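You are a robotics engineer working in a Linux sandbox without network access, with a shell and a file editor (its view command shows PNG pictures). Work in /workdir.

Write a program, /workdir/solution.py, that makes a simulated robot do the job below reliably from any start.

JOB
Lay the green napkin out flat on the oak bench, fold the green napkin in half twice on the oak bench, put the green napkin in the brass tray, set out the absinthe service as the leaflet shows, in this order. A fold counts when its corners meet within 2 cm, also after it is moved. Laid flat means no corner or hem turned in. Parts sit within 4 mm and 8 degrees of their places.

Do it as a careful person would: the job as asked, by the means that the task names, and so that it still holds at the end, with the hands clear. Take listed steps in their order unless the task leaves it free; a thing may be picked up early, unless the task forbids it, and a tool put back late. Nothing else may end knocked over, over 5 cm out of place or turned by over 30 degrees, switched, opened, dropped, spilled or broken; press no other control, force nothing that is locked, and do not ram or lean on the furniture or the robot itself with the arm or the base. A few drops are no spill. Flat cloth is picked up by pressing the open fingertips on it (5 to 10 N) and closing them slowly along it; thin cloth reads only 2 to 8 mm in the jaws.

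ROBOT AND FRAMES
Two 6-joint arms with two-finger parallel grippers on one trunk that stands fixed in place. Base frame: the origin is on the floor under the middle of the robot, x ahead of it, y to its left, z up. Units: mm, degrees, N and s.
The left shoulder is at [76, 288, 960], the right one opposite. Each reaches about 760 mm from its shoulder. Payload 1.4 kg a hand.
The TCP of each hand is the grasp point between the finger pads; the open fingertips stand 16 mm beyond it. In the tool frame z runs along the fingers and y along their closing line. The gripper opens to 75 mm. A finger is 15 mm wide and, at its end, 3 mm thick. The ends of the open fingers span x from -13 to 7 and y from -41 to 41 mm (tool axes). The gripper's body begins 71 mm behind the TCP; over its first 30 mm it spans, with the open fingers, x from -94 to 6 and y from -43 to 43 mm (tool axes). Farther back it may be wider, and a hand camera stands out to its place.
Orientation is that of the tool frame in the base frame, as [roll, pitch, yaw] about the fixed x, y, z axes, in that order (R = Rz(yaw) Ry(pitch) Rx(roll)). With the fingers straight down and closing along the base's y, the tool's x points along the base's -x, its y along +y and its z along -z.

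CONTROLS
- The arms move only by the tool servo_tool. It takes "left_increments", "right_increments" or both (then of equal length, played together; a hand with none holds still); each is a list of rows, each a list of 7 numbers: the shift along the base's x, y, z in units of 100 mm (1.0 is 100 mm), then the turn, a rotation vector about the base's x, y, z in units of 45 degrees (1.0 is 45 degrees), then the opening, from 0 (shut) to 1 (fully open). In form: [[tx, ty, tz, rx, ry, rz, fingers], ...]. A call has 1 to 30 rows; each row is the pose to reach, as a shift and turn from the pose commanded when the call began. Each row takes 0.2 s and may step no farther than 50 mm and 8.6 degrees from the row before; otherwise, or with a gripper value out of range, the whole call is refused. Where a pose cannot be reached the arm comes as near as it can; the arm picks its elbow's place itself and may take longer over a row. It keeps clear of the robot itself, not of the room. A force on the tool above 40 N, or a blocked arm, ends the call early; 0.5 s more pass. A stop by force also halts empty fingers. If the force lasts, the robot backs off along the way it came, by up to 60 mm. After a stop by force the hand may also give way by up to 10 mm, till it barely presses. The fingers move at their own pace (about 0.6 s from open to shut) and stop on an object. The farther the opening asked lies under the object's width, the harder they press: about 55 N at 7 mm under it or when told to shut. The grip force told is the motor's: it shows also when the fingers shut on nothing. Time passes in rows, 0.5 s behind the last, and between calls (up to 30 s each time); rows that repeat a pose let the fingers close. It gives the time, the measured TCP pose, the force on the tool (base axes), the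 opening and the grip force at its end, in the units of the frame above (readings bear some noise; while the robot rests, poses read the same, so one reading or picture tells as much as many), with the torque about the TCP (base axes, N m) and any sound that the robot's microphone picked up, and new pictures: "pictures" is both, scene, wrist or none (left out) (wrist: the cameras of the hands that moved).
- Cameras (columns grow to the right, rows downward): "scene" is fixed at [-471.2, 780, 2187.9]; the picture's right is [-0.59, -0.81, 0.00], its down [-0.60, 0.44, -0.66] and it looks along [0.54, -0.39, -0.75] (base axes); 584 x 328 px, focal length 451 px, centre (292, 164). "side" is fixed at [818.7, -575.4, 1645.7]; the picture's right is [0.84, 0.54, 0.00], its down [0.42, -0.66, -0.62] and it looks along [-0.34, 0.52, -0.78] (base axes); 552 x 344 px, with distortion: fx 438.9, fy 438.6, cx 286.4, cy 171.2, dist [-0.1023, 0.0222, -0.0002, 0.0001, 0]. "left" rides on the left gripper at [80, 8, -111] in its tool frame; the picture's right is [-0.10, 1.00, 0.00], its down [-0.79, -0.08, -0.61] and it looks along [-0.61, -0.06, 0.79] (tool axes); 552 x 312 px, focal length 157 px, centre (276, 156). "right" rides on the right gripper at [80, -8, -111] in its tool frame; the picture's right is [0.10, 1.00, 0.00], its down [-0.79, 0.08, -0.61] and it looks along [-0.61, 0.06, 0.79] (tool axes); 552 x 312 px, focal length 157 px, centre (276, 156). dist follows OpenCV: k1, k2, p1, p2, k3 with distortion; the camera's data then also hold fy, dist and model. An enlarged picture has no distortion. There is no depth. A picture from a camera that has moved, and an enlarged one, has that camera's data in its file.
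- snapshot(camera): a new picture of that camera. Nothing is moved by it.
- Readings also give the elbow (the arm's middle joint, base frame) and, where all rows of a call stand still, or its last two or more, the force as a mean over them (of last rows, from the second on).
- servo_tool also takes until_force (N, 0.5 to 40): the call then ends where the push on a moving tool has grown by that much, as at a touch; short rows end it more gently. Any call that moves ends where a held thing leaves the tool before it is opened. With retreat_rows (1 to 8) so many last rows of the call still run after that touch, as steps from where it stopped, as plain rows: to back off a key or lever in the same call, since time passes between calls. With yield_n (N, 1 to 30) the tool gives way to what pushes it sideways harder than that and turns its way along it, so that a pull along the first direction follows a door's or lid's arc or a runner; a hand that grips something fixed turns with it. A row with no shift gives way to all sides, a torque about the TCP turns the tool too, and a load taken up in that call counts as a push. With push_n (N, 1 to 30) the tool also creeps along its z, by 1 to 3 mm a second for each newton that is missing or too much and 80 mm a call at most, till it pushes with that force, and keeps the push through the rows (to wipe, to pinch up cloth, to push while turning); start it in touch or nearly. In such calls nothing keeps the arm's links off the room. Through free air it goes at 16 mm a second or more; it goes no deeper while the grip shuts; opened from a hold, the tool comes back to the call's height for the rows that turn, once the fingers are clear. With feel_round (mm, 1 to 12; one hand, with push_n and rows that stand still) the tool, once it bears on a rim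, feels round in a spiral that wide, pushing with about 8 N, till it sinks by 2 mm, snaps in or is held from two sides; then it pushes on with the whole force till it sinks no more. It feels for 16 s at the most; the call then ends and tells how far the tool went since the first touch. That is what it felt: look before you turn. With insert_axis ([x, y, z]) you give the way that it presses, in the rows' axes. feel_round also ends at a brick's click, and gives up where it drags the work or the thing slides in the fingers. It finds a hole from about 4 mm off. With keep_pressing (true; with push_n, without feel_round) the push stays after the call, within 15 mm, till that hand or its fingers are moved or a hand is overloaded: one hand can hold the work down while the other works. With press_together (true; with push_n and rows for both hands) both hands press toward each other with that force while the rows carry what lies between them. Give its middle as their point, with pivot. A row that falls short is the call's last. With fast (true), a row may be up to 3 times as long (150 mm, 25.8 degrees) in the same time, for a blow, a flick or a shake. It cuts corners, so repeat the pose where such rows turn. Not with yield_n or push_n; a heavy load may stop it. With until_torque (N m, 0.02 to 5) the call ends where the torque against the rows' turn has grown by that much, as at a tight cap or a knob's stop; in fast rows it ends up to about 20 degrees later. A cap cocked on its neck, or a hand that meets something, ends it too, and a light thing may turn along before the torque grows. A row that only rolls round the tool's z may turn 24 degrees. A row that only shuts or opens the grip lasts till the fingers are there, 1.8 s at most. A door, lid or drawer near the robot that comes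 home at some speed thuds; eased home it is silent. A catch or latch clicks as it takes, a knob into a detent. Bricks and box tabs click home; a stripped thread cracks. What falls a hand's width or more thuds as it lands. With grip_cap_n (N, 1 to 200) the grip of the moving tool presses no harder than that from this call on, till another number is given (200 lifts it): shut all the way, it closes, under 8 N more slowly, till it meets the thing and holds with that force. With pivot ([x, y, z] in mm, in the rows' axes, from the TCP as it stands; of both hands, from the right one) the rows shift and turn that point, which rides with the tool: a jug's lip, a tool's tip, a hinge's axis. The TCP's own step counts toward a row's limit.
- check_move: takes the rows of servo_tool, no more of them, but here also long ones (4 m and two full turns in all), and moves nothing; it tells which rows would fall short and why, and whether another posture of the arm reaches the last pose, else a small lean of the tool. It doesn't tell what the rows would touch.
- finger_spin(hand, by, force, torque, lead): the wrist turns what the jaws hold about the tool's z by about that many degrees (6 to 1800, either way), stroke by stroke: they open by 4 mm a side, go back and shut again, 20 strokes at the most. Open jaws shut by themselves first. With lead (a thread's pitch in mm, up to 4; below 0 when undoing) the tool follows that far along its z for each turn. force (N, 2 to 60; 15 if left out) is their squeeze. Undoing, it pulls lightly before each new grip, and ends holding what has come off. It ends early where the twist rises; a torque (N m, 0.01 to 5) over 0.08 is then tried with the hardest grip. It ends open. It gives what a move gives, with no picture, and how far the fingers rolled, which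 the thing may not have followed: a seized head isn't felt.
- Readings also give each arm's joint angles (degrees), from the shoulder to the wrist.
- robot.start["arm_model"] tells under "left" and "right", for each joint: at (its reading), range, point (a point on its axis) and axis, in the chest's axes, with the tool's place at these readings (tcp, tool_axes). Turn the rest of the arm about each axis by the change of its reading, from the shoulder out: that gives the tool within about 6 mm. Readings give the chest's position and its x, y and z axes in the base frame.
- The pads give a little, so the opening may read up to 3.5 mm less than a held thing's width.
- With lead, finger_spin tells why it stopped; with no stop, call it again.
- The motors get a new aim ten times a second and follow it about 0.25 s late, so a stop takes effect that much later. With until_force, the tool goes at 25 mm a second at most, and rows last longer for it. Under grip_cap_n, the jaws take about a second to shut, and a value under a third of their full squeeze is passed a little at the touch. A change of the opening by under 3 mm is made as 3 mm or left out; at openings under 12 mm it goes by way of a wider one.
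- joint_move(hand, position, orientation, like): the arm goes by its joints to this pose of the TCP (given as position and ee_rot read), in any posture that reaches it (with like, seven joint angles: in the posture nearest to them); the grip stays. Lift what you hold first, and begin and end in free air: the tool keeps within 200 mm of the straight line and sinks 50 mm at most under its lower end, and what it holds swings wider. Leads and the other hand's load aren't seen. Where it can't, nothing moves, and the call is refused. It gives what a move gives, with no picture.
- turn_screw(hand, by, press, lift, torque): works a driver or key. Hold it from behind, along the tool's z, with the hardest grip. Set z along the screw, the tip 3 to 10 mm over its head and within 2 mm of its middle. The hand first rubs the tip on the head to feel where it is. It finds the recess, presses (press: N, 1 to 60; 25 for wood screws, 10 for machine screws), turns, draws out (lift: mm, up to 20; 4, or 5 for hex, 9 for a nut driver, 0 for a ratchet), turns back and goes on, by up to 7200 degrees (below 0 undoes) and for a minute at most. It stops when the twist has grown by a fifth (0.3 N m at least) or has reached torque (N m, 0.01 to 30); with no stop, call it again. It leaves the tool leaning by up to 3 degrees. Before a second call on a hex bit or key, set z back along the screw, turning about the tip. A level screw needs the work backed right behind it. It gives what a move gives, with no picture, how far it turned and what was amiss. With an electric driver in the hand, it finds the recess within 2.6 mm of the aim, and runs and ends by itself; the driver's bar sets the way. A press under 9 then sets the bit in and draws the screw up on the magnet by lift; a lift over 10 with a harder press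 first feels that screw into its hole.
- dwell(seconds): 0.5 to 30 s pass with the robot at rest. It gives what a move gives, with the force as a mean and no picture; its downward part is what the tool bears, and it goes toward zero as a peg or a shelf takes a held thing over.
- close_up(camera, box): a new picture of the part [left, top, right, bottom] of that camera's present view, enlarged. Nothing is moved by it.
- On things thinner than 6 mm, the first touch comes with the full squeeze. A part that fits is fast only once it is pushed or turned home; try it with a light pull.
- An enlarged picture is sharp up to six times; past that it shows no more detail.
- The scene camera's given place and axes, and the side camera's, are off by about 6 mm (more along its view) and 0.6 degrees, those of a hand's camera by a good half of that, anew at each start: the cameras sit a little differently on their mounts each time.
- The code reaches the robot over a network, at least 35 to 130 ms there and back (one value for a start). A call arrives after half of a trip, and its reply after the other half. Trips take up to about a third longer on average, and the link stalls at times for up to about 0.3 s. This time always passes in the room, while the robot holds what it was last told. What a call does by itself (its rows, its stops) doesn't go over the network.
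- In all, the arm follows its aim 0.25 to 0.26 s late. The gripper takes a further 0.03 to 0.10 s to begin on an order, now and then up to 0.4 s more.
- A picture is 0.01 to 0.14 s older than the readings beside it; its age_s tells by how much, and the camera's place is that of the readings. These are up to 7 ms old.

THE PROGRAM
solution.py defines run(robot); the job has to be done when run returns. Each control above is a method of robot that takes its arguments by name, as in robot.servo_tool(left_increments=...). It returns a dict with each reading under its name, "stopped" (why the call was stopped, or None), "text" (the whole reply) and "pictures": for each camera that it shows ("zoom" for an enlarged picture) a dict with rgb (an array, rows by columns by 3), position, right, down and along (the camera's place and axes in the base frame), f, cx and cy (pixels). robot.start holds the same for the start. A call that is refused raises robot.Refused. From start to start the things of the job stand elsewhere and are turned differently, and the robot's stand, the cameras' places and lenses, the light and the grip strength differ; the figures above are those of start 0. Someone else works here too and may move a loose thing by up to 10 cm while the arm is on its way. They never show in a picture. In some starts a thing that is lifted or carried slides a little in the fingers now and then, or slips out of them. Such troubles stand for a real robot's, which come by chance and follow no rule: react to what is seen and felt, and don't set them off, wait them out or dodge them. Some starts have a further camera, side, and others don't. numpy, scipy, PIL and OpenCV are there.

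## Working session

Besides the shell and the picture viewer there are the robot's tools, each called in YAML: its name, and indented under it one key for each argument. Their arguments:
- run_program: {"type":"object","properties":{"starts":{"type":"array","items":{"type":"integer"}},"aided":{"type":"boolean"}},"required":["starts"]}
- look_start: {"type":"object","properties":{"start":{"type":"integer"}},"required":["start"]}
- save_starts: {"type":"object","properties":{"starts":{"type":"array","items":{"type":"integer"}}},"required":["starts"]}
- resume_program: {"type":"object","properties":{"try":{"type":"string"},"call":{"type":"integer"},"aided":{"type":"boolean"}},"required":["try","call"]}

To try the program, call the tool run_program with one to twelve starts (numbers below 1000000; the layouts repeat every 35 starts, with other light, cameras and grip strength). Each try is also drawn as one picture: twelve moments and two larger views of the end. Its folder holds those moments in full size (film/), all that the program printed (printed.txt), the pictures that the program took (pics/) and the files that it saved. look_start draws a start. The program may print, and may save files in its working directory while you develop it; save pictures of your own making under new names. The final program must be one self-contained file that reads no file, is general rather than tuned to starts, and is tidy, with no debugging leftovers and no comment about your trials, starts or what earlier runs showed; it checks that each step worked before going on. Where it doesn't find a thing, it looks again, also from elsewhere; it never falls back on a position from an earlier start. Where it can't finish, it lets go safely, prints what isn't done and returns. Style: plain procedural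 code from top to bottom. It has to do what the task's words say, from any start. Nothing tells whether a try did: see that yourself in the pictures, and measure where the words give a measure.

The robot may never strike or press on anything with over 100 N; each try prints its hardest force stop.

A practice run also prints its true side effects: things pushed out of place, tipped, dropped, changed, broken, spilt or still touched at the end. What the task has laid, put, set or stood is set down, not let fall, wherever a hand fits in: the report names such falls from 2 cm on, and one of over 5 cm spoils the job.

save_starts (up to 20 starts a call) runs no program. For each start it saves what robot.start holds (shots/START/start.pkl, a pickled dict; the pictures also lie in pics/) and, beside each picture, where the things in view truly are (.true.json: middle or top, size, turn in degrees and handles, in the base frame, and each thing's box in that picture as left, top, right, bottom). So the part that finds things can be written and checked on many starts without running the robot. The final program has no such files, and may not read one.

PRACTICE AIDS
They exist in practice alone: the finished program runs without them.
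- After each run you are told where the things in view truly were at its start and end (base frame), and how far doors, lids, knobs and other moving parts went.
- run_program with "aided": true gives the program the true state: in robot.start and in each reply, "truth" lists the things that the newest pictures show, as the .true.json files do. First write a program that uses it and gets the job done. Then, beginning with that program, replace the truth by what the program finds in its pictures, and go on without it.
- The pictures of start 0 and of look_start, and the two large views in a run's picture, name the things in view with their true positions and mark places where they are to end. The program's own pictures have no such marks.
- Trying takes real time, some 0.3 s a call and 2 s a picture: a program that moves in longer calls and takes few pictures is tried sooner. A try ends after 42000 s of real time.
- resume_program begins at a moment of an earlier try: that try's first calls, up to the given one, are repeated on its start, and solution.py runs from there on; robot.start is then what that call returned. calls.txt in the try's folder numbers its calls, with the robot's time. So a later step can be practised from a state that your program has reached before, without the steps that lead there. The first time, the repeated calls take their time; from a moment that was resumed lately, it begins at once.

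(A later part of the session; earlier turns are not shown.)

```bash
cd /workdir/dev; cat src/30_cloth.py
```

```text
# ---------------------------------------------------------------- handling cloth

def stances(plans):
    """Tool axes for each hand, with level fingertips, and their cost.

    A plan is the place on the bench, the headings allowed for the closing line, the best one first,
    and a place that the hand is to get to later with the turn about the upright that it will have made there.
    """
    options = {}
    for hand, (place, lines, later, spin) in plans.items():
        choices = [(touching(place, axes, 0), axes, abs(lean) / 2 + abs(wrap(line - lines[0], 180)))
                   for line in lines for quarter in (90, -90) for lean in range(-36, 37, 6)
                   for axes in [pointing(line + quarter, lean)]]
        costs = np.array([cost + strain(hand, *pose, alone=len(plans) > 1) + max(0, abs(yaw_of(hand, pose) + spin - heading(later - SHOULDER[hand])) - 105)
                          for *pose, cost in choices])
        best = np.argsort(costs)[:30]
        options[hand] = [choices[k][1] for k in best], costs[best], np.array([balls(hand, *choices[k][:2]) for k in best])
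    if len(options) == 1:
        return {hand: axes[0] for hand, (axes, _, _) in options.items()}, min(costs)
    (one, one_cost, a), (other, other_cost, b) = options.values()
    a, b = a[:, None, :, None], b[None, :, None]
    room = (length(a[..., :3] - b[..., :3]) - a[..., 3] - b[..., 3]).min((2, 3))
    costs = one_cost[:, None] + other_cost + 3 * np.maximum(0, 15 - room)
    i, j = np.unravel_index(costs.argmin(), costs.shape)
    return dict(zip(options, (one[i], other[j]))), costs[i, j]


def touching(place, axes, opening):
    """The tool's place at which its fingertips, their middle over `place`, meet the bench."""
    tips = np.array([[x, y, 16] for x in (-9, 5) for y in (-opening / 2, opening / 2)]) @ axes.T
    return at_height(place - tips[tips[:, 2] < tips[:, 2].min() + 4].mean(0) * [1, 1, 0], BENCH - tips[:, 2].min())


def set_down(poses, force, margin=6):
    """Lowers the fingertips from over these poses onto the bench, anew where they land aside, and presses them on it."""
    aims, astray = {hand: place for hand, (place, _) in poses.items()}, list(poses)
    for _ in range(3):
        glide({hand: (aims[hand] + 15 * Z, poses[hand][1]) for hand in astray}, free=False)
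        raise_by(astray, -12, 5, free=False)
        misses = {hand: (tool(hand)[0] - poses[hand][0]) * [1, 1, 0] for hand in astray}
        astray = [hand for hand, miss in misses.items() if abs(miss @ poses[hand][1][:, 1]) > margin]
        if not astray:
            break
        for hand in astray:
            aims[hand] = aims[hand] - 0.7 * misses[hand]
    raise_by(poses, -3, push=-force * Z, free=False)


def work_fingers(ways, opening):
    """Slowly opens or shuts the pressed fingers, while each hand goes its way along the bench. The last 13 mm go in one step."""
    goals = {hand: (ARM[hand]["aim"][0] + way, ARM[hand]["aim"][1]) for hand, way in ways.items()}
    for _ in range(3):
        count = 1 + int(max(abs(ARM[hand]["opening"] - opening) for hand in ways) / 5)
        paths = {hand: [joints(hand, *pose) for pose in line(ARM[hand]["aim"], goals[hand], 35, count)] for hand in ways}
        grips = {hand: np.linspace(ARM[hand]["grip"], opening, count + 1)[1:] for hand in ways}
        reply = send({hand: orders_for(hand, path) for hand, path in paths.items()},
                     {hand: np.where(grip < 13, 13 * (opening > 0), grip) for hand, grip in grips.items()})
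        if not reply["stopped"]:
            break
    for hand in ways:
        ARM[hand]["aim"] = goals[hand]


def ruck(poses, force, margin=6):
    """Presses the open fingertips on the cloth at these poses and draws it up between them."""
    set_down(poses, force, margin)
    work_fingers({hand: 0 * Z for hand in poses}, 15)


def ease_off(hands, height):
    raise_by(hands, 2, push=0 * Z, free=False)
    raise_by(hands, height - 2, free=False)


def grip_ruck(hands):
    """Lifts the fingertips off the bench and grips the cloth between them, gently at first, then hard."""
    ease_off(hands, 4)
    for cap in (6, 20, 200):
        set_fingers(list(hands), 0, grip_cap_n=cap)
    for hand in [hand for hand in hands if ARM[hand]["opening"] > 5 and JOB["reply"][hand + "_gripper_force"] < 35]:
        log('   snap', hand, ARM[hand]['opening'])  #dev
        set_fingers(hand, ARM[hand]["opening"] + 5)
        set_fingers(hand, 0)
    raise_by(hands, 8, free=False)


def pinch(grips, width=50, force=3):
    """Pinches up the cloth with one hand or both. A grip is the place between the open fingertips and the tool's axes."""
    poses = {hand: (touching(place, axes, width), axes) for hand, (place, axes) in grips.items()}
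    travel({hand: raised(hand, pose, BENCH + 100) for hand, pose in poses.items()}, grip=width)
    for extra in (0, 3):
        ruck(poses, force + extra)
        grip_ruck(poses)
        poses = {hand: pose for hand, pose in poses.items() if not holds(hand)}
        if not poses:
            break
        set_fingers(list(poses), width)
    raise_by(grips, 20, free=False)
    return not poses


def fingertips(hand):
    place, axes = tool(hand)
    return place + axes @ [-2, 0, 16]


def span():
    return length(tool("left")[0] - tool("right")[0])


def holds(hand):
    return 0.5 < ARM[hand]["opening"] < 20 and JOB["reply"][hand + "_gripper_force"] > 6


def course(start, stops):
    """The hands' poses on the way through stops, each giving every hand a place and the axes wished for, and the highest cost on it."""
    wished, poses, worst = start, [start], 0
    for stop in stops:
        count = max(1 + int(max(length(stop[hand][0] - wished[hand][0]) / 80, length(turn_of(stop[hand][1] @ wished[hand][1].T)) / 30)) for hand in stop)
        for wishes in zip(*(line(wished[hand], stop[hand], 0, count) for hand in stop)):
            found, cost = easiest(dict(zip(stop, wishes)), poses[-1])
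            poses, worst = poses + [found], max(worst, cost)
        wished = stop
    return poses, worst


def carry(stops, step=30):
    """Takes the hands together through stops, each giving every hand a place and the axes wished for."""
    poses, cost = course({hand: ARM[hand]["aim"] for hand in stops[0]}, stops)
    log('   carry cost', round(cost, 1)) if cost > 10 else None  #dev
    paths = {hand: [] for hand in stops[0]}
    for start, end in zip(poses, poses[1:]):
        count = max(len(line(start[hand], end[hand], step)) for hand in paths)
        for hand in paths:
            paths[hand] += line(start[hand], end[hand], step, count)
    return follow(paths, free=False)


def facing(hand, way):
    """Upright axes at which the finger on the side of the cloth's body stands towards this heading, as far as the wrist turns."""
    return pointing(np.clip(yaw_of(hand) + wrap(way - 90 * ARM[hand]["inner"] - yaw_of(hand)), -120, 120))


def pair(x, z, apart, way=90):
    """A stop for both hands side by side over the lane, the cloth's body turned so far from straight ahead towards the other hand."""
    return {hand: (np.array([x, JOB["lane"] + side * apart / 2, z]), facing(hand, -side * way)) for hand, side in SIDE.items()}


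def stretch(x, z, apart, most=500):
    """Draws the hands apart till the cloth is taut between them. Returns its length there."""
    for apart in np.arange(apart + 25, most + 25, 25):
        carry([pair(x, z, apart, 70)])
        if apart - span() > 10:
            break
    return span()


def inside(corner, least):
    """The first spot on a corner's bisector, at least so far from its tip, at which there is room for a finger."""
    spots, posts = corner["tip"] + np.outer(least + np.arange(0, 90, 5), along(corner["inward"])), np.array(JOB["posts"])
    free = (spots[:, 0] > max(JOB["front"] + 12, 222)) & ((cdist(spots[:, :2], posts[:, :2]) - posts[:, 2]).min(1) > 20)
    return spots[free.argmax()]


def corner_grips(corners, way, width=50):
    """Grips a little inside these corners, so that their tips are not creased, and their cost. `way` is as for `pair`, where the cloth will be laid."""
    spots = {hand: inside(corner, width - 25) + width / 2 * along(corner["inward"]) for hand, corner in corners.items()}
    axes, cost = stances({hand: (spots[hand], corner["inward"] + np.array([0, -10, 10]), np.array([400, JOB["lane"] + 150 * SIDE[hand], 0]),
                                 wrap(-way * SIDE[hand] - corner["inward"])) for hand, corner in corners.items()})
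    return {hand: (spots[hand], axes[hand]) for hand in corners}, cost


def take_corners(corners, way=45, width=50):
    """Pinches the cloth at flat corners. Tells whether all are held."""
    grips, cost = corner_grips(corners, way, width)
    log('   take', round(cost), *[desc(h, at_height(p, 751), a) for h, (p, a) in grips.items()])  #dev
    for hand, corner in corners.items():
        ARM[hand]["inner"] = np.sign(grips[hand][1][:, 1] @ along(corner["inward"]))
    return cost < 150 and pinch(grips, width)


def let_go(places, width=70):
    """Sets the held cloth down at these places and strokes the pinched ridges out flat with the opening fingers."""
    inward = {hand: heading(ARM[hand]["inner"] * ARM[hand]["aim"][1][:, 1]) for hand in places}
    poses = {}
    for hand, place in places.items():
        options = [pointing(inward[hand] - 90 * ARM[hand]["inner"] + spin, lean) for spin in (0, -15, 15, -30, 30) for lean in range(-36, 37, 6)]
        end = at_height(place, BENCH + 16) - width / 2 * along(inward[hand])
        axes = min(options, key=lambda axes: strain(hand, end, axes) + length(turn_of(axes @ ARM[hand]["aim"][1].T)) / 2)
        poses[hand] = touching(place, axes, 0), axes
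    glide({hand: (place + 22 * Z, axes) for hand, (place, axes) in poses.items()}, 20, free=False)
    set_down(poses, 2.5)
    work_fingers({hand: -ARM[hand]["inner"] * axes[:, 1] * width / 2 for hand, (_, axes) in poses.items()}, width)
    ease_off(places, 90)


def survey(middle, half=200):
    """The napkin's outline, each quarter of this square seen from two sides."""
    views = []
    for hand, side in SIDE.items():
        stand_back(other_hand(hand))
        for ahead in (-1, 1) if half > 170 else (0,):
            views += inspect(hand, square_round(middle + np.array([ahead, side, 0]) * half / 2 * abs(ahead), half * (1 - 0.35 * abs(ahead))), 2, 25, 350)
    return outline(views)


# ---------------------------------------------------------------- spreading the napkin

def find_napkin(middle, half):
    """The napkin's outline; where it reaches beyond the square that is looked at, it is looked at anew."""
    for _ in range(3):
        shape = survey(middle, half)
        if shape is None:
            middle, half = np.array([430, JOB["lane"], BENCH]), 280
            continue
        low, high = shape[0].min(0), shape[0].max(0)
        if max((middle - low)[:2].max(), (high - middle)[:2].max()) < half + 25:
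            break
        middle, half = (low + high) / 2, max(160, (high - low).max() / 2 + 25)
    if shape is None:
        raise Unfinished("the napkin is not to be seen")
    return shape


def napkin_ends(shape):
    """The four corners of the nearly open napkin: near right, far right, far left, near left."""
    points = bounding_corners(shape)
    points = np.roll(points, -np.argmin(points @ [1, 1, 0]), 0)
    return [corner_at(shape, shape[0][np.argmin(length(shape[0] - point))]) for point in points]


def dents(shape, tips):
    """For each hem between these corners: the point of its outline that lies farthest in, the heading inward, and how far in that is."""
    found = []
    for start, end in zip(tips, np.roll(tips, -1, 0)):
        inward = np.cross(Z, unit(end - start))
        hem = shape[0][length(shape[0] - (start + end) / 2) < NAPKIN / 3]
        depths = np.r_[(hem - start) @ inward, 0]
        found.append(dict(tip=np.r_[hem, [(start + end) / 2]][depths.argmax()], inward=heading(inward), fault=depths.max()))
    return found


def lies_flat(shape):
    """Tells whether this outline is that of the whole napkin, with no corner or hem turned in."""
    tips = four_corners(shape)
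    short, sides = cdist(tips, shape[0]).min(1), length(tips - np.roll(tips, 1, 0))
    log('   flat?', round(area(shape[0]) / NAPKIN ** 2, 3), tips[:, :2].round().tolist(), short.round(), sides.round(), [round(c['fault']) for c in dents(shape, tips)])  #dev
    return (area(shape[0]) > 0.95 * NAPKIN ** 2 and short.max() < 11 and abs(sides - NAPKIN).max() < 14
            and max(dent["fault"] for dent in dents(shape, tips)) < 11)


def put_down():
    """Lays what the hands hold of the napkin down along the lane and lets go of it."""
    hands = [hand for hand in SIDE if holds(hand) and ARM[hand]["aim"][0][2] > 830]
    for hand in SIDE.keys() - hands:
        set_fingers(hand, 60)
        raise_by([hand], max(1, 880 - ARM[hand]["aim"][0][2]))
        stand_back(hand)
    if hands:
        stops = [pair(x, z, min(span(), 300) if len(hands) == 2 else 100) for x, z in ((330, 1000), (540, 790))]
        carry([{hand: stop[hand] for hand in hands} for stop in stops])
        set_fingers(hands, 60)
        raise_by(hands, 70)


def lay_out(back):
    """Stretches the napkin between two neighbouring corners and lays it out, trailing to the far side (`back` 1) or the near one (-1).

    Its hem meets the bench at a shallow slope, so that it is swept out and not tucked under; so do the held corners, the other way.
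    """
    carry([pair(400, 1000, 240, 70), pair(400, 1130, 240, 70)])
    apart = stretch(400, 1130, 230) - 6
    spy(f'taut {apart:.0f}', (400, JOB['lane'], 900), 330)  #dev
    if not all(map(holds, SIDE)):
        return put_down()
    start = np.clip(JOB["front"] + 455, 640, 655) if back > 0 else max(JOB["front"] + 20, 215)
    carry([pair(start - back * way, z, apart - narrow, 90 - back * spin) for way, z, narrow, spin in
           ((0, 1110, 0, 20), (15, 1075, 0, 20), (115, 1032, 0, 25), (310, 815, 0, 45), (262, 768, 50, 45), (320, 765, 0, 45))], 20)
    spy('swept', (420, JOB['lane'], 760), 290)  #dev
    let_go({hand: ARM[hand]["aim"][0] for hand in SIDE})


def trailing_corner(hand, middle, half, way, fits):
    """The corner of the napkin that this hand sees round there and whose tip fits, else its end that way; None if there is neither."""
    shape = outline(inspect(hand, square_round(middle, half)))
    if shape is None:
        return None
    log('   corners', [(c['tip'][:2].round().tolist(), round(c['inward']), round(float(c['fault']), 1)) for c in flat_corners(shape)[:4]])  #dev
    ends = sorted((point for point, gap in zip(*shape) if gap < 20 and fits(point)), key=lambda point: -point @ along(way))
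    options = [corner for corner in flat_corners(shape) if corner["fault"] < 7 and fits(corner["tip"])] + [corner_at(shape, end) for end in ends[:1]]
    return options[0] if options else None


def take_heap(shape, side):
    """Takes the crumpled napkin into the left hand by its end towards the heading `side`, by its upper folds alone if that can be."""
    middle = shape[0].mean(0)
    end = shape[0][np.argmax((shape[0] - middle) @ along(side))]
    inward = heading(middle - end)
    place = end + 30 * along(inward)
    axes = stances({"left": (place, inward + np.array([0, 20, -20]), place, 0)})[0]["left"]
    ARM["left"]["inner"] = np.sign(axes[:, 1] @ along(inward))
    travel({"left": (touching(place, axes, 50) + 110 * Z, axes)}, grip=50)
    for farther, height in ((0, 15), (12, 12), (4, 7)):
        move("left", *(touching(place + farther * along(inward), axes, 50) + up * Z for up in (55, height)), step=20, grip=50, free=False)
        set_fingers("left", 0, rows=2)
        log('   bite', ARM['left']['opening'], holds('left'))  #dev
        raise_by(["left"], 40)
        if holds("left"):
            return True
    return pinch({"left": (place + 15 * along(inward), axes)}, 60, 4)


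def trail_out(foot, path):
    """Takes the left hand over the napkin's foot and on to the left, by a path of ways and heights. Returns the corner that trails, or None."""
    axes = facing("left", -90)
    stand_back("right")
    carry([{"left": (at_height(foot + way * Y, z), turn(-25 * X * (z < 950)) @ axes)} for way, z in path], 25)
    spy('dragged', (400, JOB['lane'] + 50, 780), 290); mark('dragged')  #dev
    if not holds("left"):
        return None
    return trailing_corner("right", foot + 70 * Y, 140, -90, lambda tip: tip[1] < min(fingertips("left")[1] - 190, 150))


def open_heap(shape, side, first=None):
    """Gets two neighbouring corners of the crumpled napkin into the hands. Tells whether it did.

    Drawn out by a corner, or else by its end towards the heading `side`, it ends in a corner; stretched between these two holds, it ends in another.
    """
    lane, corner = JOB["lane"], None
    stand_back("right")
    first = first or next((corner for corner in flat_corners(shape) if corner["fault"] < 5 and corner_grips({"left": corner}, 90)[1] < 60), None)
    if not (take_corners({"left": first}, 90) if first else take_heap(shape, side)):
        return False
    if not first:
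        corner = trail_out(shape[0][shape[0][:, 1].argmin()] - 30 * X, ((150, 1000), (340, 890)))
    if holds("left") and not (corner and corner["fault"] < 7):
        touch = 1200 if first else 1140
        corner = trail_out(np.array([380, min(lane - 140, 0), 0]), ((190, 1000), (140, 1220), (0, 1220), (15, touch + 15), (145, touch - 50), (touch - 800, 880)))
    if not (corner and take_corners({"right": corner})):
        return False
    carry([pair(380, 1080, 280)])
    apart = stretch(380, 1080, 280) - 15
    nap(f'taut {apart:.0f}')  #dev
    if not all(map(holds, SIDE)):
        return False
    near = max(JOB["front"] + 80, 255)
    carry([pair(near + way, z, apart) for way, z in ((0, 1080), (10, 1035), (140, 970), (295, 790))], 25)
    set_fingers("left", 60)
    raise_by(["left"], 90)
    spy('triangle', (420, lane, 760), 290); mark('triangle')  #dev
    if corner["fault"] >= BLUNT:
        return False
    corner = trailing_corner("left", (near + 70, lane), 150, 180, lambda tip: tip[0] < near + 200 and 170 < length(tip - fingertips("right")) < 350)
    return bool(corner) and take_corners({"left": corner}) and holds("right")


def flat_pairs(shape):
    """Neighbouring corners for the two hands, each pair with the side to which the cloth lies from them and with its fault."""
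    corners = [corner for corner in flat_corners(shape) if corner["fault"] < 6.5] + (napkin_ends(shape) if area(shape[0]) > 0.6 * NAPKIN ** 2 else [])
    pairs = []
    for left, right in ((left, right) for left in corners for right in corners):
        hem = left["tip"] - right["tip"]
        back = np.sign(along(left["inward"])[0])
        if (length(hem) > 260 and abs(heading(hem) - 90) < 40 and abs(wrap(left["inward"] - heading(hem) + 180 - 45 * back)) < 30
                and abs(wrap(right["inward"] - heading(hem) + 45 * back)) < 30):
            cost = corner_grips({"left": left, "right": right}, 90 - 45 * back)[1]
            pairs += [({"left": left, "right": right}, back, max(left["fault"], right["fault"]) + cost / 25)] if cost < 150 else []
    return pairs


def dragging(hand, spots):
    """The easiest tool axes for the shut fingertips on and over these spots of the bench, and their cost."""
    out = heading(spots[0] - SHOULDER[hand])
    options = [(pointing(out + spin, lean, out + aside), lean / 2 + abs(spin) / 20)
               for spin in range(-105, 106, 35) for lean in (0, 12, 22, 32, 40, 46) for aside in (0, -35, 35)[:1 + lean]]
    costs = [cost + max(strain(hand, touching(spot, axes, 0) + up * Z, axes, alone=True) for spot in spots for up in (0, 50)) for axes, cost in options]
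    return options[np.argmin(costs)][0], min(costs)


def stroke(corners, goals):
    """Presses the shut fingers on two opposite corners or hems of the napkin and draws them to their goals and a little apart."""
    spots = {hand: inside(corner, 20 if corner["fault"] < BLUNT else 35) for hand, corner in corners.items()}
    ways = {hand: (goals[hand] - corners[hand]["tip"] + 12 * unit(goals[hand] - goals[other_hand(hand)])) * [1, 1, 0] for hand in SIDE}
    backs = {hand: 25 * along(corner["inward"]) for hand, corner in corners.items()}
    found = {hand: dragging(hand, [spots[hand], spots[hand] + backs[hand], spots[hand] + ways[hand]]) for hand in SIDE}
    axes = {hand: axes for hand, (axes, _) in found.items()}
    log('   stroke', *[f"{found[h][1]:.0f} {ways[h][:2].round()} " + desc(h, at_height(spots[h], 751), axes[h]) for h in axes])  #dev
    places = {hand: touching(spots[hand], axes[hand], 0) for hand in SIDE}
    if max(cost for _, cost in found.values()) > 90 or clearance({hand: (places[hand] + backs[hand], axes[hand]) for hand in SIDE}) < 0:
        return
    travel({hand: (places[hand] + backs[hand] + 60 * Z, axes[hand]) for hand in SIDE}, grip=0)
    glide({hand: (places[hand] + backs[hand] + 12 * Z, axes[hand]) for hand in SIDE}, free=False)
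    glide({hand: (places[hand] + 5 * Z, axes[hand]) for hand in SIDE}, 10, free=False)
    raise_by(SIDE, -5, push=-3 * Z, free=False)
    shift(ways, 7, free=False)
    ease_off(SIDE, 50)


def smooth_out(shape, middle):
    """Draws the ridges out of the open napkin and the napkin to this middle, by its diagonals, then by its hems. Returns its outline."""
    goals, done = middle + NAPKIN / 2 * np.array([[-1, -1, 0], [1, -1, 0], [1, 1, 0], [-1, 1, 0]]), []
    for least in (0.66, 0.72, 0.84, 0.92):
        ends = napkin_ends(shape)
        pulls = [(goal - end["tip"]) @ unit(goal - middle) for goal, end in zip(goals, ends)]
        if area(shape[0]) < least * NAPKIN ** 2 or lies_flat(shape) and max(pulls) < 25 and (sum(pulls) < 12 or len(done) > 1):
            break
        hems = dict(zip(SIDE, dents(shape, np.array([end["tip"] for end in ends]))[2::-2]))
        left, right = max((2, 0), (3, 1), key=lambda pair: max(pulls[k] for k in pair) - 100 * done.count(pair))
        if len(done) > 1 and max(hem["fault"] for hem in hems.values()) >= BLUNT:
            stroke(hems, {hand: hem["tip"] - 1.5 * hem["fault"] * along(hem["inward"]) for hand, hem in hems.items()})
        else:
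            stroke({"left": ends[left], "right": ends[right]}, {"left": goals[left], "right": goals[right]})
        done.append((left, right))
        corners_(spy('stroked', (420, JOB['lane'], 760), 290)); say('s', JOB['robot'].truth['green napkin']['lies_open'], end=' ')  #dev
        shape = find_napkin(middle, 210)
    return shape


def spread_napkin(shape, first=None):
    """Lays the napkin of this outline out flat in the lane, by the corner `first` if one is given. Returns its outline then."""
    middle, used = np.array([max(JOB["front"] + 215, 430), JOB["lane"], BENCH]), []
    for side in (60, 90, 40, 110, 60, 90, 40, 110, None)[-1 - JOB.get('passes', 8):]:
        shape = smooth_out(shape, middle)
        if lies_flat(shape):
            return shape
        if side is None:
            raise Unfinished("the napkin does not lie flat")
        corners, back, _ = min(flat_pairs(shape), key=lambda option: option[2] + 3 * used.count(option[1]), default=(None, 1, 0))
        if area(shape[0]) < 0.56 * NAPKIN ** 2 and (first or len(used) > 1):
            corners, back = None, 1
        used = used + [back] if corners else [1]
        log('== pass', side, 'pair' if corners else 'heap', back, _)  #dev
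        if take_corners(corners, 90 - 45 * back) if corners else open_heap(shape, side, first):
            lay_out(back)
        else:
            put_down()
        t = spy('free', (420, JOB['lane'], 760), 290); corners_(t); mark('free'); say('pair' if corners else 'heap', back, JOB['robot'].truth['green napkin']['lies_open'], end=' ')  #dev
        shape, first = find_napkin(middle, 220), None
```

```bash
cd /workdir/dev; cat src/35_fold.py; cat devlog.py
```

```text
# ---------------------------------------------------------------- folding

def crease_ends(corners, inside):
    """The spots for both hands, a little inside the middles of the napkin's left and right hems."""
    middles = (corners + np.roll(corners, 1, 0)) / 2
    first = np.argmax(middles[:, 1])
    way = unit(middles[first] - middles[first - 2])
    return {"left": middles[first] - inside * way, "right": middles[first - 2] + inside * way}


def hem_distances(hand, spot, across):
    """How far this hand's camera shows the far hem, the near hem and its own side's hem to be from a spot at the crease's end."""
    view, inward, asides = look(hand), -SIDE[hand] * across, np.arange(40, 130, 4)
    ends = [edge_distance(view, spot, way * np.cross(across, Z), -way * SIDE[hand] * asides, 100, 240) for way in (1, -1)]
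    log('   hems', hand, np.round(ends, 1))  #dev
    return *ends, edge_distance(view, spot, -inward, np.r_[-asides, asides], -25, 50)


def take_crease(corners):
    """Pinches the flat napkin at both ends of its middle line. Returns how much cloth hangs from each hand, or None if they have no hold."""
    inside = 16
    spots = crease_ends(corners, inside)
    across = unit(spots["left"] - spots["right"])
    ahead = np.cross(across, Z)
    axes = {hand: min((pointing(heading(across), lean) for lean in range(-30, 31, 6)),
                      key=lambda axes: strain(hand, at_height(spot + 8 * SIDE[hand] * across, BENCH + 12), axes, alone=True) + 100 * (1 + axes[2, 2]))
            for hand, spot in spots.items()}
    travel({hand: (at_height(spots[hand], BENCH + 85), axes[hand]) for hand in SIDE}, grip=50)
    t0 = nap('before')  #dev
    for hand, side in SIDE.items():
        far, near, edge = hem_distances(hand, spots[hand], across)
        if np.isnan(far + near + edge):
            return None
        spots[hand] = spots[hand] + (far - near) / 2 * ahead + (edge - inside) * side * across
    astray = list(SIDE)
    for last in (False, False, True):
        set_down({hand: (touching(spots[hand], axes[hand], 50), axes[hand]) for hand in astray}, 4, 2.5)
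        errors = {hand: np.nan_to_num(np.subtract(*hem_distances(hand, fingertips(hand), across)[:2])) / 2 for hand in astray}
        say('set', [int(2 * e) for e in errors.values()], end=' ')  #dev
        astray = [hand for hand, error in errors.items() if abs(error) > 2.7]
        if last or not astray:
            break
        spots.update({hand: fingertips(hand) + errors[hand] * ahead for hand in astray})
        ease_off(astray, 12)
    work_fingers({hand: 0 * Z for hand in SIDE}, 15)
    hems = {hand: np.nan_to_num(hem_distances(hand, fingertips(hand), across)[:2], nan=168) for hand in SIDE}
    log('   moved', ((nap('rucked') - t0) @ ahead).round()); say('ruck', [int(a - b) for a, b in hems.values()], end='; ')  #dev
    if max(abs(far - near) for far, near in hems.values()) > 19:
        work_fingers({hand: 0 * Z for hand in SIDE}, 50)
        ease_off(SIDE, 20)
        return None
    grip_ruck(SIDE)
    log('   moved', ((nap('pinched') - t0) @ ahead).round(), [ARM[h]['opening'] for h in SIDE]); mark('pinched')  #dev
    return {hand: hems[hand].mean() - 7 for hand in SIDE} if all(map(holds, SIDE)) else None


def trailing(crease, tilt):
    """Tool axes that close across a crease of this heading, their tips tilted towards its right."""
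    return turn(-tilt * along(crease)) @ pointing(crease)


def lay_over(hanging):
    """The first fold: lifts the napkin by its middle line and lays both halves down together, their hems to the far side."""
    hang, half = np.mean(list(hanging.values())), span() / 2
    end = np.array([486 - hang, JOB["lane"] + 15, BENCH + 16])
    lifted = {hand: (at_height(ARM[hand]["aim"][0], BENCH + 49 + hang), ARM[hand]["aim"][1]) for hand in SIDE}
    steps = (hang + 100, hang + 21, 0), (hang + 86, hang + 4, 0), (hang - 14, hang - 36, 10), (15, 20, 30), (0, 12, 30)
    carry([lifted] + [{hand: (end + (ahead, side * half, height), trailing(90, tilt)) for hand, side in SIDE.items()} for ahead, height, tilt in steps], 20)


def leave_crease(hand):
    shift({hand: 6 * Z}, grip=46, free=False)
    shift({hand: 35 * Z - 40 * X}, 12, free=False)
    raise_by([hand], 80)


def roll_over(hanging):
    """The second fold: the left hand swings its end of the crease low round the middle and lays it on the other end.

    The free corners trail after it. Tells whether the hand kept its hold.
    """
    start, end = ARM["left"]["aim"][0], ARM["right"]["aim"][0] - (6, 11, 0)
    middle = (start + ARM["right"]["aim"][0]) / 2 + (np.mean(list(hanging.values())) - 164) * X
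    expected = at_height(end + (NAPKIN / 2 - 4, -8, 0), BENCH + 1)

    def stop(angle):
        height, tilt = np.interp(angle, [0, 25, 140, 180], [0, 40, 40, 4]), np.interp(angle, [0, 45], [30, -35])
        bearing, radius = (np.interp(angle, [0, 180], [measure(start - middle), measure(end - middle)]) for measure in (heading, length))
        return {"left": (middle + np.sqrt(radius ** 2 - height ** 2) * along(bearing) + height * Z, trailing(90 - angle, tilt))}

    carry([stop(angle) for angle in range(10, 61, 10)], 15)
    leave_crease("right")
    shape = outline(inspect("right", square_round(expected, 110), 2, 22, 300))
    tips = [corner["tip"] for corner in flat_corners(shape) if length(corner["tip"] - expected) < 35] if shape else []
    say('tip', (tips[0] - expected)[:2].astype(int) if tips else None, end='; ')  #dev
    if tips:
        end = end + tips[0] - expected
    stand_back("right")
    carry([stop(angle) for angle in range(70, 181, 10)], 15)
    held = holds("left")
    show('left', 'rolled'); mark('rolled')  #dev
    leave_crease("left")
    return held


def is_quarter(shape):
    """Tells whether this outline is that of the napkin folded twice with its corners together."""
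    corners = bounding_corners(shape)
    sides, short = length(corners - np.roll(corners, 1, 0))[:2], cdist(corners, shape[0]).min(1)
    log('   quarter?', sides.round(), short.round(), round(area(shape[0]) / sides.prod(), 3)); say('box', sides.astype(int), int(short.max()), end='; ')  #dev
    return sides.min() > NAPKIN / 2 - 8 and sides.max() < NAPKIN / 2 + 18 and short.max() < 18


def fold_twice(shape):
    """Folds the flat napkin in half twice. Returns its outline then."""
    hanging = take_crease(four_corners(shape))
    if hanging:
        lay_over(hanging)
        t = spy('strip'); say('strip', length(t - np.roll(t, 1, 0)).astype(int), end='; '); JOB['hanging'] = hanging; mark('strip')  #dev
    if hanging and all(map(holds, SIDE)) and roll_over(hanging):
        say('fold', spread(spy('quarter', (400, JOB['lane'] - 60, 750), 180)), end='; '); mark('quarter'); layers()  #dev
        return find_napkin(np.array([402, JOB["lane"] - 78, BENCH]), 130)
    set_fingers(list(SIDE), 60)
    raise_by(SIDE, 60)
    return find_napkin(np.array([420, JOB["lane"], BENCH]), 220)


def fold_napkin(heap):
    """Lays the napkin, which lies round there, out flat and folds it, anew if its corners do not meet. Returns its outline."""
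    shape, first = find_napkin(heap, 160), None
    for _ in range(JOB.get('folds', 4)):
        shape = spread_napkin(shape, first)
        JOB['shape'] = shape; mark('flat'); say('FLAT', end='; ')  #dev
        shape = fold_twice(shape)
        if is_quarter(shape):
            return shape
        first = napkin_ends(shape)[1] if area(shape[0]) < 0.56 * NAPKIN ** 2 else None
    raise Unfinished("the napkin's corners do not meet")


# ---------------------------------------------------------------- the tray

def see_tray(near):
    """The tray's middle and heading, seen by the left hand from over this place, or from elsewhere."""
    for middle, half in ((near, 190), (near, 280), (np.array([400, 420, BENCH]), 330)):
        middle, yaw, score = find_tray(inspect("left", square_round(middle, half), 2, 18, 2.1 * half))
        log('   tray', middle.round(), yaw, round(score, 2))  #dev
        if score > 0.3:
            return middle, yaw
    raise Unfinished("the tray is not to be seen")


def rim_posts(middle, yaw):
    edge = np.linspace(-1, 1, 8)
    return [(*(middle + 120 * (i * along(yaw) + j * along(yaw + 90)))[:2], 8, TRAY_RIM) for i in edge for j in edge if max(abs(i), abs(j)) == 1]


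def slide_tray(tray, goal):
    """Draws the tray along the bench to the goal, with the shut fingers hooked behind its wall. Returns where it then is."""
    for _ in range(4):
        middle, yaw = tray
        way = (goal - middle) * [1, 1, 0]
        if length(way) < 20:
            break
        normal = along(yaw + 90 * round((heading(way) - yaw) / 90))
        wall = at_height(middle, 765) + 113 * normal + np.cross(Z, normal) * np.clip(113 * np.cross(normal, way)[2] / (normal @ way), -90, 90)
        axes = min((pointing(heading(normal) + spin, lean) for spin in (90, -90) for lean in (0, -12, 12, -24, 24)),
                   key=lambda axes: sum(strain("left", spot, axes) for spot in (wall, wall + way)) + 100 * (1 + axes[2, 2]))
        travel({"left": (wall - 13 * normal + 90 * Z, axes)}, grip=0)
        raise_by(["left"], -90, 20)
        move("left", wall + way + 9 * unit(way), step=12, free=False)
        show('left', 'slid')  #dev
        shift({"left": 8 * Z - 12 * unit(way)}, 10, free=False)
        raise_by(["left"], 90)
        tray = see_tray(goal)
    return tray


def parking_place(middle, yaw):
    """Where the tray is out of the lane and clear of the other things."""
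    y = max(middle[1], JOB["lane"] + 228 + 120 * abs(along(yaw)).sum())
    posts = np.array(JOB["posts"])
    for x in np.arange(max(middle[0], JOB["front"] + 170), max(JOB["front"] + 110, 320), -10):
        if (cdist(np.array(rim_posts(np.array([x, y, 0]), yaw))[:, :2], posts[:, :2]) - posts[:, 2]).min() > 15:
            break
    return np.array([x, y, TRAY_RIM])


def take_closed_corner(tip, inward):
    """Pins the folded napkin inside its closed corner with one finger and sweeps the corner up against it with the other."""
    width = 44
    spot = tip + (30 - width / 2) * along(inward)
    axes = turn(4 * along(inward - 90)) @ stances({"left": (spot, [inward], JOB["tray"][0], -20)})[0]["left"]
    pose = touching(spot, axes, 0) + 2 * Z, axes
    travel({"left": (pose[0] + 80 * Z, axes)}, grip=width)
    set_down({"left": pose}, 4, 3)
    work_fingers({"left": (width - 15) / 2 * along(inward)}, 15)
    grip_ruck(["left"])
    return holds("left")


def trailed(path, bearing):
    """The headings that the towed napkin's diagonal takes at the points of this path."""
    bearings = []
    for step in np.diff(path, axis=0):
        bearing += np.degrees(np.sin(np.radians(heading(step) - bearing)) * length(step) / 125)
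        bearings.append(bearing)
    return np.array(bearings)


def tow(bearing, middle, yaw):
    """Draws the folded napkin, low and by the corner that the left hand holds, over the rim and square into the tray."""
    place, axes = ARM["left"]["aim"]
    arrival = 105 + wrap(yaw + 45 - 105, 90)
    start, end = at_height(place, 0), at_height(middle, 0) + 103 * along(arrival)
    shares = np.linspace(0, 1, 25)[:, None]
    paths = [(1 - shares) ** 2 * start + 2 * shares * (1 - shares) * (end - 0.5 * length(end - start) * along(arrival + lead)) + shares ** 2 * end
             for lead in range(-60, 61, 2)]
    path = min(paths, key=lambda path: abs(trailed(path, bearing)[-1] - arrival))
    heights = np.interp(np.arange(1, 25), [0, 3, 20, 24], [16, 45, 45, 18])
    log('   tow', arrival, trailed(path, bearing)[::4].round(), path[::4, :2].round().tolist())  #dev
    carry([{"left": (at_height(point, BENCH + 16 + height), turn((now - bearing) * Z) @ axes)}
           for point, height, now in zip(path[1:], heights, trailed(path, bearing))][2::3], 14)
    return arrival


def tuck_in(corners, middle, yaw):
    """Presses the shut fingers on that corner of the folded napkin which lies farthest out of the tray, and draws it in."""
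    sides = along(np.array([yaw, yaw + 90]))
    offsets = (corners - middle) @ sides.T
    offset = offsets[abs(offsets).max(1).argmax()]
    spot = next(spot for spot in np.linspace(offset, offsets.mean(0), 20)[4:] if abs(spot).max() < 95)
    spot, way = at_height(middle, BENCH) + spot @ sides, (np.sign(offset) * NAPKIN / 4 - offset) @ sides
    axes = dragging("left", [spot, spot + way])[0]
    travel({"left": (touching(spot, axes, 0) + 70 * Z, axes)}, grip=0)
    raise_by(["left"], -58, 15, free=False)
    raise_by(["left"], -6, push=-3 * Z, free=False)
    shift({"left": 0.85 * way}, 7, free=False)
    ease_off(["left"], 70)


def put_in_tray(shape):
    """Takes the folded napkin into the tray and sees that it lies inside it."""
    bearing = 135
    stand_back("right")
    for _ in range(5):
        JOB["tray"] = middle, yaw = see_tray(JOB["tray"][0])
        corners = four_corners(shape)
        near, reach = corners.mean(0), abs((shape[0] - middle) @ along(np.array([yaw, yaw + 90])).T).max()
        log('   in tray?', round(reach)); is_quarter(shape) if _ else None  #dev
        if reach < TRAY[0] / 2:
            return
        if length(near - middle) < 75:
            tuck_in(corners, middle, yaw)
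        else:
            tip = corners[np.argmax(corners @ along(bearing))]
            bearing = heading(tip - near)
            if take_closed_corner(tip, bearing + 180):
                mark('took')  #dev
                bearing = tow(bearing, middle, yaw)
            set_fingers("left", 40)
            shift({"left": 25 * Z + 10 * along(bearing)}, 12, free=False)
            raise_by(["left"], 90)
            near = fingertips("left") - 110 * along(bearing)
        say('tow', spread(spy('tray', middle, 180)), end='; '); mark('towed')  #dev
        shape = outline(inspect("left", square_round(near, 170), 2, 20, 380)) or find_napkin(np.array([400, JOB["lane"] + 100, BENCH]), 260)
    raise Unfinished("the napkin is not wholly in the tray")
import pickle, time, traceback
say = print
def log(*a):
    with open('dev.txt', 'a') as f: say(*a, file=f)
print = log
class Logged:
    """dev only: records every call"""
    def __init__(self, robot):
        self._r = robot; self.start = robot.start; self.Refused = robot.Refused; self.log = [('start', {}, {k: v for k, v in robot.start.items() if k != 'pictures'}, {c: {a: b for a, b in p.items() if a != 'rgb'} for c, p in robot.start['pictures'].items()})]
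        self.truth = {t['name']: t for t in robot.start.get('truth', [])}
        self.n = 0
    def __getattr__(self, name):
        def call(**kw):
            r = getattr(self._r, name)(**kw)
            self.n += 1
            self.truth.update({t['name']: t for t in r.get('truth', [])})
            if name != 'check_move' and (r.get('stopped') or 'out of reach' in r.get('text', '')):
                print('!! call', self.n, r.get('stopped'), [x for x in r['text'].split('\n') if 'out of reach' in x])
            self.log.append((name, kw, {k: v for k, v in r.items() if k != 'pictures'}, {c: {a: b for a, b in p.items() if a != 'rgb'} for c, p in r.get('pictures', {}).items()}))
            self.log[-1][2]['orders'] = {h: (a['order'], a['push'], a['aim']) for h, a in ARM.items()}
            return r
        return call
VIEWS = []
_view_of = view_of
def view_of(hand, picture):
    v = _view_of(hand, picture); v['n'] = JOB['robot'].n; v['way'] = ARM[hand]['way']
    VIEWS.append({**{k: x for k, x in v.items() if k != 'rgb'}, 'raw': {a: b for a, b in picture.items() if a != 'rgb'}})
    return v
STATES = {}; T0 = time.time()
def mark(tag):
    import copy
    STATES[JOB['robot'].n] = (tag, copy.deepcopy(ARM), copy.deepcopy({k: v for k, v in JOB.items() if k not in ('robot', 'reply')}))
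    print(f"== mark {tag} call {JOB['robot'].n} t={JOB['reply'].get('t')} real {time.time() - T0:.0f}")
def restore(robot, run, n):
    import glob
    d = pickle.load(open(glob.glob(f'/workdir/runs/{run}')[0] + '/log.pkl', 'rb'))
    tag, arm, job = d['states'][n]
    ARM.update(arm); JOB.update(job); JOB['robot'] = robot; JOB['reply'] = d['reply'][n] if n in d.get('reply', {}) else robot.start; robot.n = n
    JOB.setdefault('bench', {h: np.array([4.9, -0.27, -0.33]) for h in SIDE})
    for a in ARM.values(): a.setdefault('lens', (156.8, np.array([552, 312])))
def dump():
    pickle.dump(dict(log=JOB['robot'].log, views=VIEWS, arm=ARM, states=STATES), open('log.pkl', 'wb'))
def show(hand, tag=''):
    p, R = tool(hand); a = ARM[hand]; r = JOB['reply']
    print(f"{tag} #{JOB['robot'].n} t={r['t']} {hand} p={p.round(1)} miss={(p - a['aim'][0]).round(1)} r={length(turn_of(R @ a['aim'][1].T)):.1f} F={r[hand + '_force']} open={r[hand + '_opening']} gf={r[hand + '_gripper_force']}")
def nap(tag='', cam='side'):
    cam = cam if cam in JOB['robot'].start.get('pictures', {cam: 0}) or JOB.get('side') else 'scene'
    JOB['robot'].snapshot(camera=cam); t = JOB['robot'].truth['green napkin']
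    print(tag, f"#{JOB['robot'].n}", np.array(t['own_corners']).astype(int).tolist(), t['lies_open'], t['top_z'])
    return np.array(t['own_corners'])
np.set_printoptions(precision=2, suppress=True, linewidth=160)
def run(robot):
    robot = Logged(robot); JOB['robot'] = robot
    try:
        main(robot)
    except Exception:
        log(traceback.format_exc()); say(traceback.format_exc()[-300:])
    finally:
        dump()
def desc(h, p, R): return f"{h} lean {np.degrees(np.arccos(min(1, -R[2,2]))):.0f} body->{heading(-R[:,2]):.0f} cam->{heading(R[:,0]):.0f} q={joints(h,p,R).round()}"
POSTS0 = [(250, -170, 32, 834), (414, -181, 30, 856), (400, -279, 18, 824)] + [(519 + (y + 259) * -.01, y + 9, 45, 790) for y in (-185, -235, -285, -335)]

_outline = outline
def outline(views, *a, **k):
    sh = _outline(views, *a, **k); low, high, cell = (170, JOB.get('lane', 125) - 300), (720, JOB.get('lane', 125) + 280), 1.5
    g = level_grid(low, high, cell, BENCH + 1)
    im = sum(np.clip(sample(v['rgb'], project(v, g)) * 1.2, 0, 255) * seen(v, g)[..., None] for v in views) / np.maximum(sum(seen(v, g) * 1. for v in views), 1)[..., None]
    im = im.astype(np.uint8)[::-1, ::-1].copy(); px = lambda p: (int((high[1] - p[1]) / cell), int((high[0] - p[0]) / cell)); tag = f"#{JOB['robot'].n}"
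    if sh is not None:
        for p, gp in zip(*sh): cv2.circle(im, px(p), 0, (0, 0, 255) if gp < 3 else (0, 255, 255) if gp < 6 else (255, 255, 0) if gp < 12 else (255, 0, 0), -1)
        for c in flat_corners(sh):
            cv2.line(im, px(c['tip']), px(c['tip'] + 30 * along(c['inward'])), (255, 255, 255), 1); cv2.putText(im, f"{c['fault']:.1f}", px(c['tip']), 0, .45, (255, 255, 255), 1)
        tag += f' area {area(sh[0]) / 370 ** 2:.2f}'
    t = JOB['robot'].truth.get('green napkin')
    if t:
        for k, c in enumerate(t['own_corners']): cv2.circle(im, px(mine(c) if JOB.get('mine') else c), 3, (255, 0, 255), 1); cv2.putText(im, f"{k}:{c[2] - 736:.0f}", np.add(px(c), (5, 14)), 0, .4, (255, 0, 255), 1)
    cv2.putText(im, tag, (3, 14), 0, .45, (255, 255, 0), 1); cv2.imwrite(f"o{JOB['robot'].n:04d}.png", im[..., ::-1])
    return sh
def variant():
    """dev only: pops the next variant from a queue file"""
    import fcntl
    with open('/workdir/dev/queue.txt', 'r+') as f:
        fcntl.flock(f, fcntl.LOCK_EX); lines = f.read().strip().split('\n'); f.seek(0); f.truncate(); f.write('\n'.join(lines[1:]))
    print('VARIANT', lines[0], time.strftime('%H:%M:%S')); return eval('dict(' + lines[0] + ')')
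def spread(t): return f"{cdist(t, t).max():.0f}/{cdist(t[:, :2], t[:, :2]).max():.0f}"
def truth_posts():
    T = JOB['robot'].truth; posts = []
    for name, t in T.items():
        if 'foot_top_z' not in t or name in ('absinthe board',): continue
        c, (a, b), top = np.array(t['centre']), t['size'][:2], t['foot_top_z'][1]
        if t.get('tilt', 0) > 45 and name != 'carafe stopper': posts.append((c[0], c[1], max(t['size']) / 2 + 8, top))
        elif max(a, b) < 70: posts.append((c[0], c[1], max(a, b) / 2 + 5, top))
        elif name == 'walnut serving plank': posts += [(*(c + k * along(t['yaw']))[:2], 45, 790) for k in (-75, -25, 25, 75)]
        elif name != 'brass tray': posts += [(*(c + i * a / 2 * along(t['yaw']) + j * b / 2 * along(t['yaw'] + 90))[:2], 15, top) for i in np.linspace(-1, 1, 7) for j in np.linspace(-1, 1, 7) if max(abs(i), abs(j)) == 1]
    return posts
def hems(tag):
    t = nap(tag); log('   hems', length(t - fingertips('left')).round(), spread(t)); return t
FIXED = {'side': ([818.7, -575.4, 1645.7], [[0.84, 0.54, 0], [0.42, -0.66, -0.62], [-0.34, 0.52, -0.78]], 432, (286, 171)), 'scene': ([-471.2, 780, 2187.9], [[-0.59, -0.81, 0], [-0.60, 0.44, -0.66], [0.54, -0.39, -0.75]], 451, (292, 164))}
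def spy(tag, centre=(400, 125, 760), half=250):
    """dev only: enlarged picture of a fixed camera, saved as s####.png"""
    cam = 'side' if JOB.get('side') else 'scene'; c = JOB.get('fixed', {}).get(cam)
    p, R, f, m = (c['position'], [c['right'], c['down'], c['along']], c['f'], (c['cx'], c['cy'])) if c else FIXED[cam]
    l = np.array(R) @ (np.array(centre, float) - p); u = np.array(m) + f * l[:2] / l[2]; h = f * half / l[2] * np.array([1, .62])
    im = JOB['robot'].close_up(camera=cam, box=[*(np.clip(u, h + 1, [551, 327] - h) - h).tolist(), *(np.clip(u, h + 1, [551, 327] - h) + h).tolist()])['pictures']['zoom']['rgb']
    im = np.clip(255 * (im / 255.) ** 0.6, 0, 255).astype(np.uint8); cv2.putText(im, f"{JOB['robot'].n} {tag}", (3, 22), 0, .8, (255, 255, 0), 2); cv2.imwrite(f"s{JOB['robot'].n:04d}.png", im[..., ::-1])
    t = JOB['robot'].truth.get('green napkin')
    if t: log(tag, f"#{JOB['robot'].n}", np.array(t['own_corners']).astype(int).tolist(), t['lies_open'], t['top_z']); return np.array(t['own_corners'])
_restore = restore
def restore(robot, run, n):
    _restore(robot, run, n)
    if 'fixed' not in JOB: JOB['fixed'] = pickle.load(open(f'/workdir/runs/{run}/log.pkl', 'rb'))['log'][0][3]
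_view_of2 = view_of
def view_of(hand, picture):
    v = _view_of2(hand, picture)
    if JOB.get('keep'): cv2.imwrite(f'v{len(VIEWS) - 1:04d}.png', v['rgb'][..., ::-1])
    return v
def layers():
    JOB['keep'] = True; k = len(VIEWS); c = np.array([485, JOB['lane'] - 165, BENCH])
    inspect('left', square_round(c, 55), 1, 15, 260)
    for v in VIEWS[k:]: v['part'] = 'layers'; v['corners'] = JOB['robot'].truth['green napkin']['own_corners']
    JOB['keep'] = False
NAMES = {'board': 'absinthe board', 'plank': 'walnut serving plank', 'glass': 'reservoir glass', 'carafe': 'small carafe', 'miniature': 'absinthe miniature', 'bowl': 'dripper bowl', 'cube': 'absinthe sugar cube', 'stopper': 'carafe stopper', 'stirrer': 'stirrer'}
def off(n, p):
    t = JOB['robot'].truth.get(NAMES.get(n))
    if not t: return f"@{p[0].round().astype(int)} t{tilt_of(p):.0f}"
    return f"{(p[0] + p[1][:, 2] * (22.5 if n == 'plank' else extent(n)[1] / 2) - t['centre']).round(1)} t{tilt_of(p):.0f}/{t['tilt']}"
SK = [0]
def sketch(views, poses):
    for v in views:
        im = (255 * (v['rgb'] / 255.) ** .7).astype(np.uint8)
        for (n, pose), col in zip(poses.items(), ((0, 0, 255), (255, 0, 255))):
            p = pose[0] + contour(PARTS[n], (v['place'] - pose[0]) @ pose[1])[0] @ pose[1].T
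            for q in project(v, p[seen(v, p)]): cv2.circle(im, tuple(np.clip(q * 16, -9999, 99999).round().astype(int)), 12, col, -1, cv2.LINE_AA, 4)
        cv2.putText(im, f"{SK[0]} #{v.get('n')}", (3, 18), 0, .6, (255, 255, 0), 2); cv2.imwrite(f"k{SK[0]:03d}.jpg", im[..., ::-1]); SK[0] += 1
        for w in VIEWS:
            if w['n'] == v.get('n'): w['poses'] = poses; w['other'] = v['other']; w['truth'] = {k: JOB['robot'].truth.get(m) for k, m in NAMES.items()}
def true_miss(name):
    T = JOB['robot'].truth
    if NAMES[name] not in T: return ''
    t = T[NAMES[name]]; b = SEATS[name][0]; u = T[NAMES['plank' if b == 'socket' else b]]
    seat = at_height(u['centre'], u['foot_top_z'][0]) + turn(u['yaw'] * Z) @ (np.array(SEATS[name][1]) + np.array([98, 0, 16]) * (b == 'socket'))
    return f"{(at_height(t['centre'], t['foot_top_z'][0]) - seat).round().astype(int)}t{t['tilt']}" + (f"y{wrap(t['yaw'] - T[NAMES['plank']]['yaw'], 90):.0f}" if name == 'cube' else '')
def peek(name, tag, snap=True):
    if snap and JOB['robot'].truth: spy_(f'{name} {tag}', seat_of(name)[0] + 25 * Z, 90)
    log('   TRUE', name, tag, true_miss(name))
def spy_(tag, c, half):
    t = JOB['robot'].truth; global log; keep, log = log, lambda *a: None; spy(tag, c, half); log = keep
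def mine(p):
    p = np.array(p, float); return p + np.radians(1.5) * np.cross(Z, p - [150, -70, 0])
def corners_(c):
    print('   sides', length(c - np.roll(c, 1, 0)).round(), 'diag', length(c[:2] - c[2:]).round(), 'h', c[:, 2] - 736)
```

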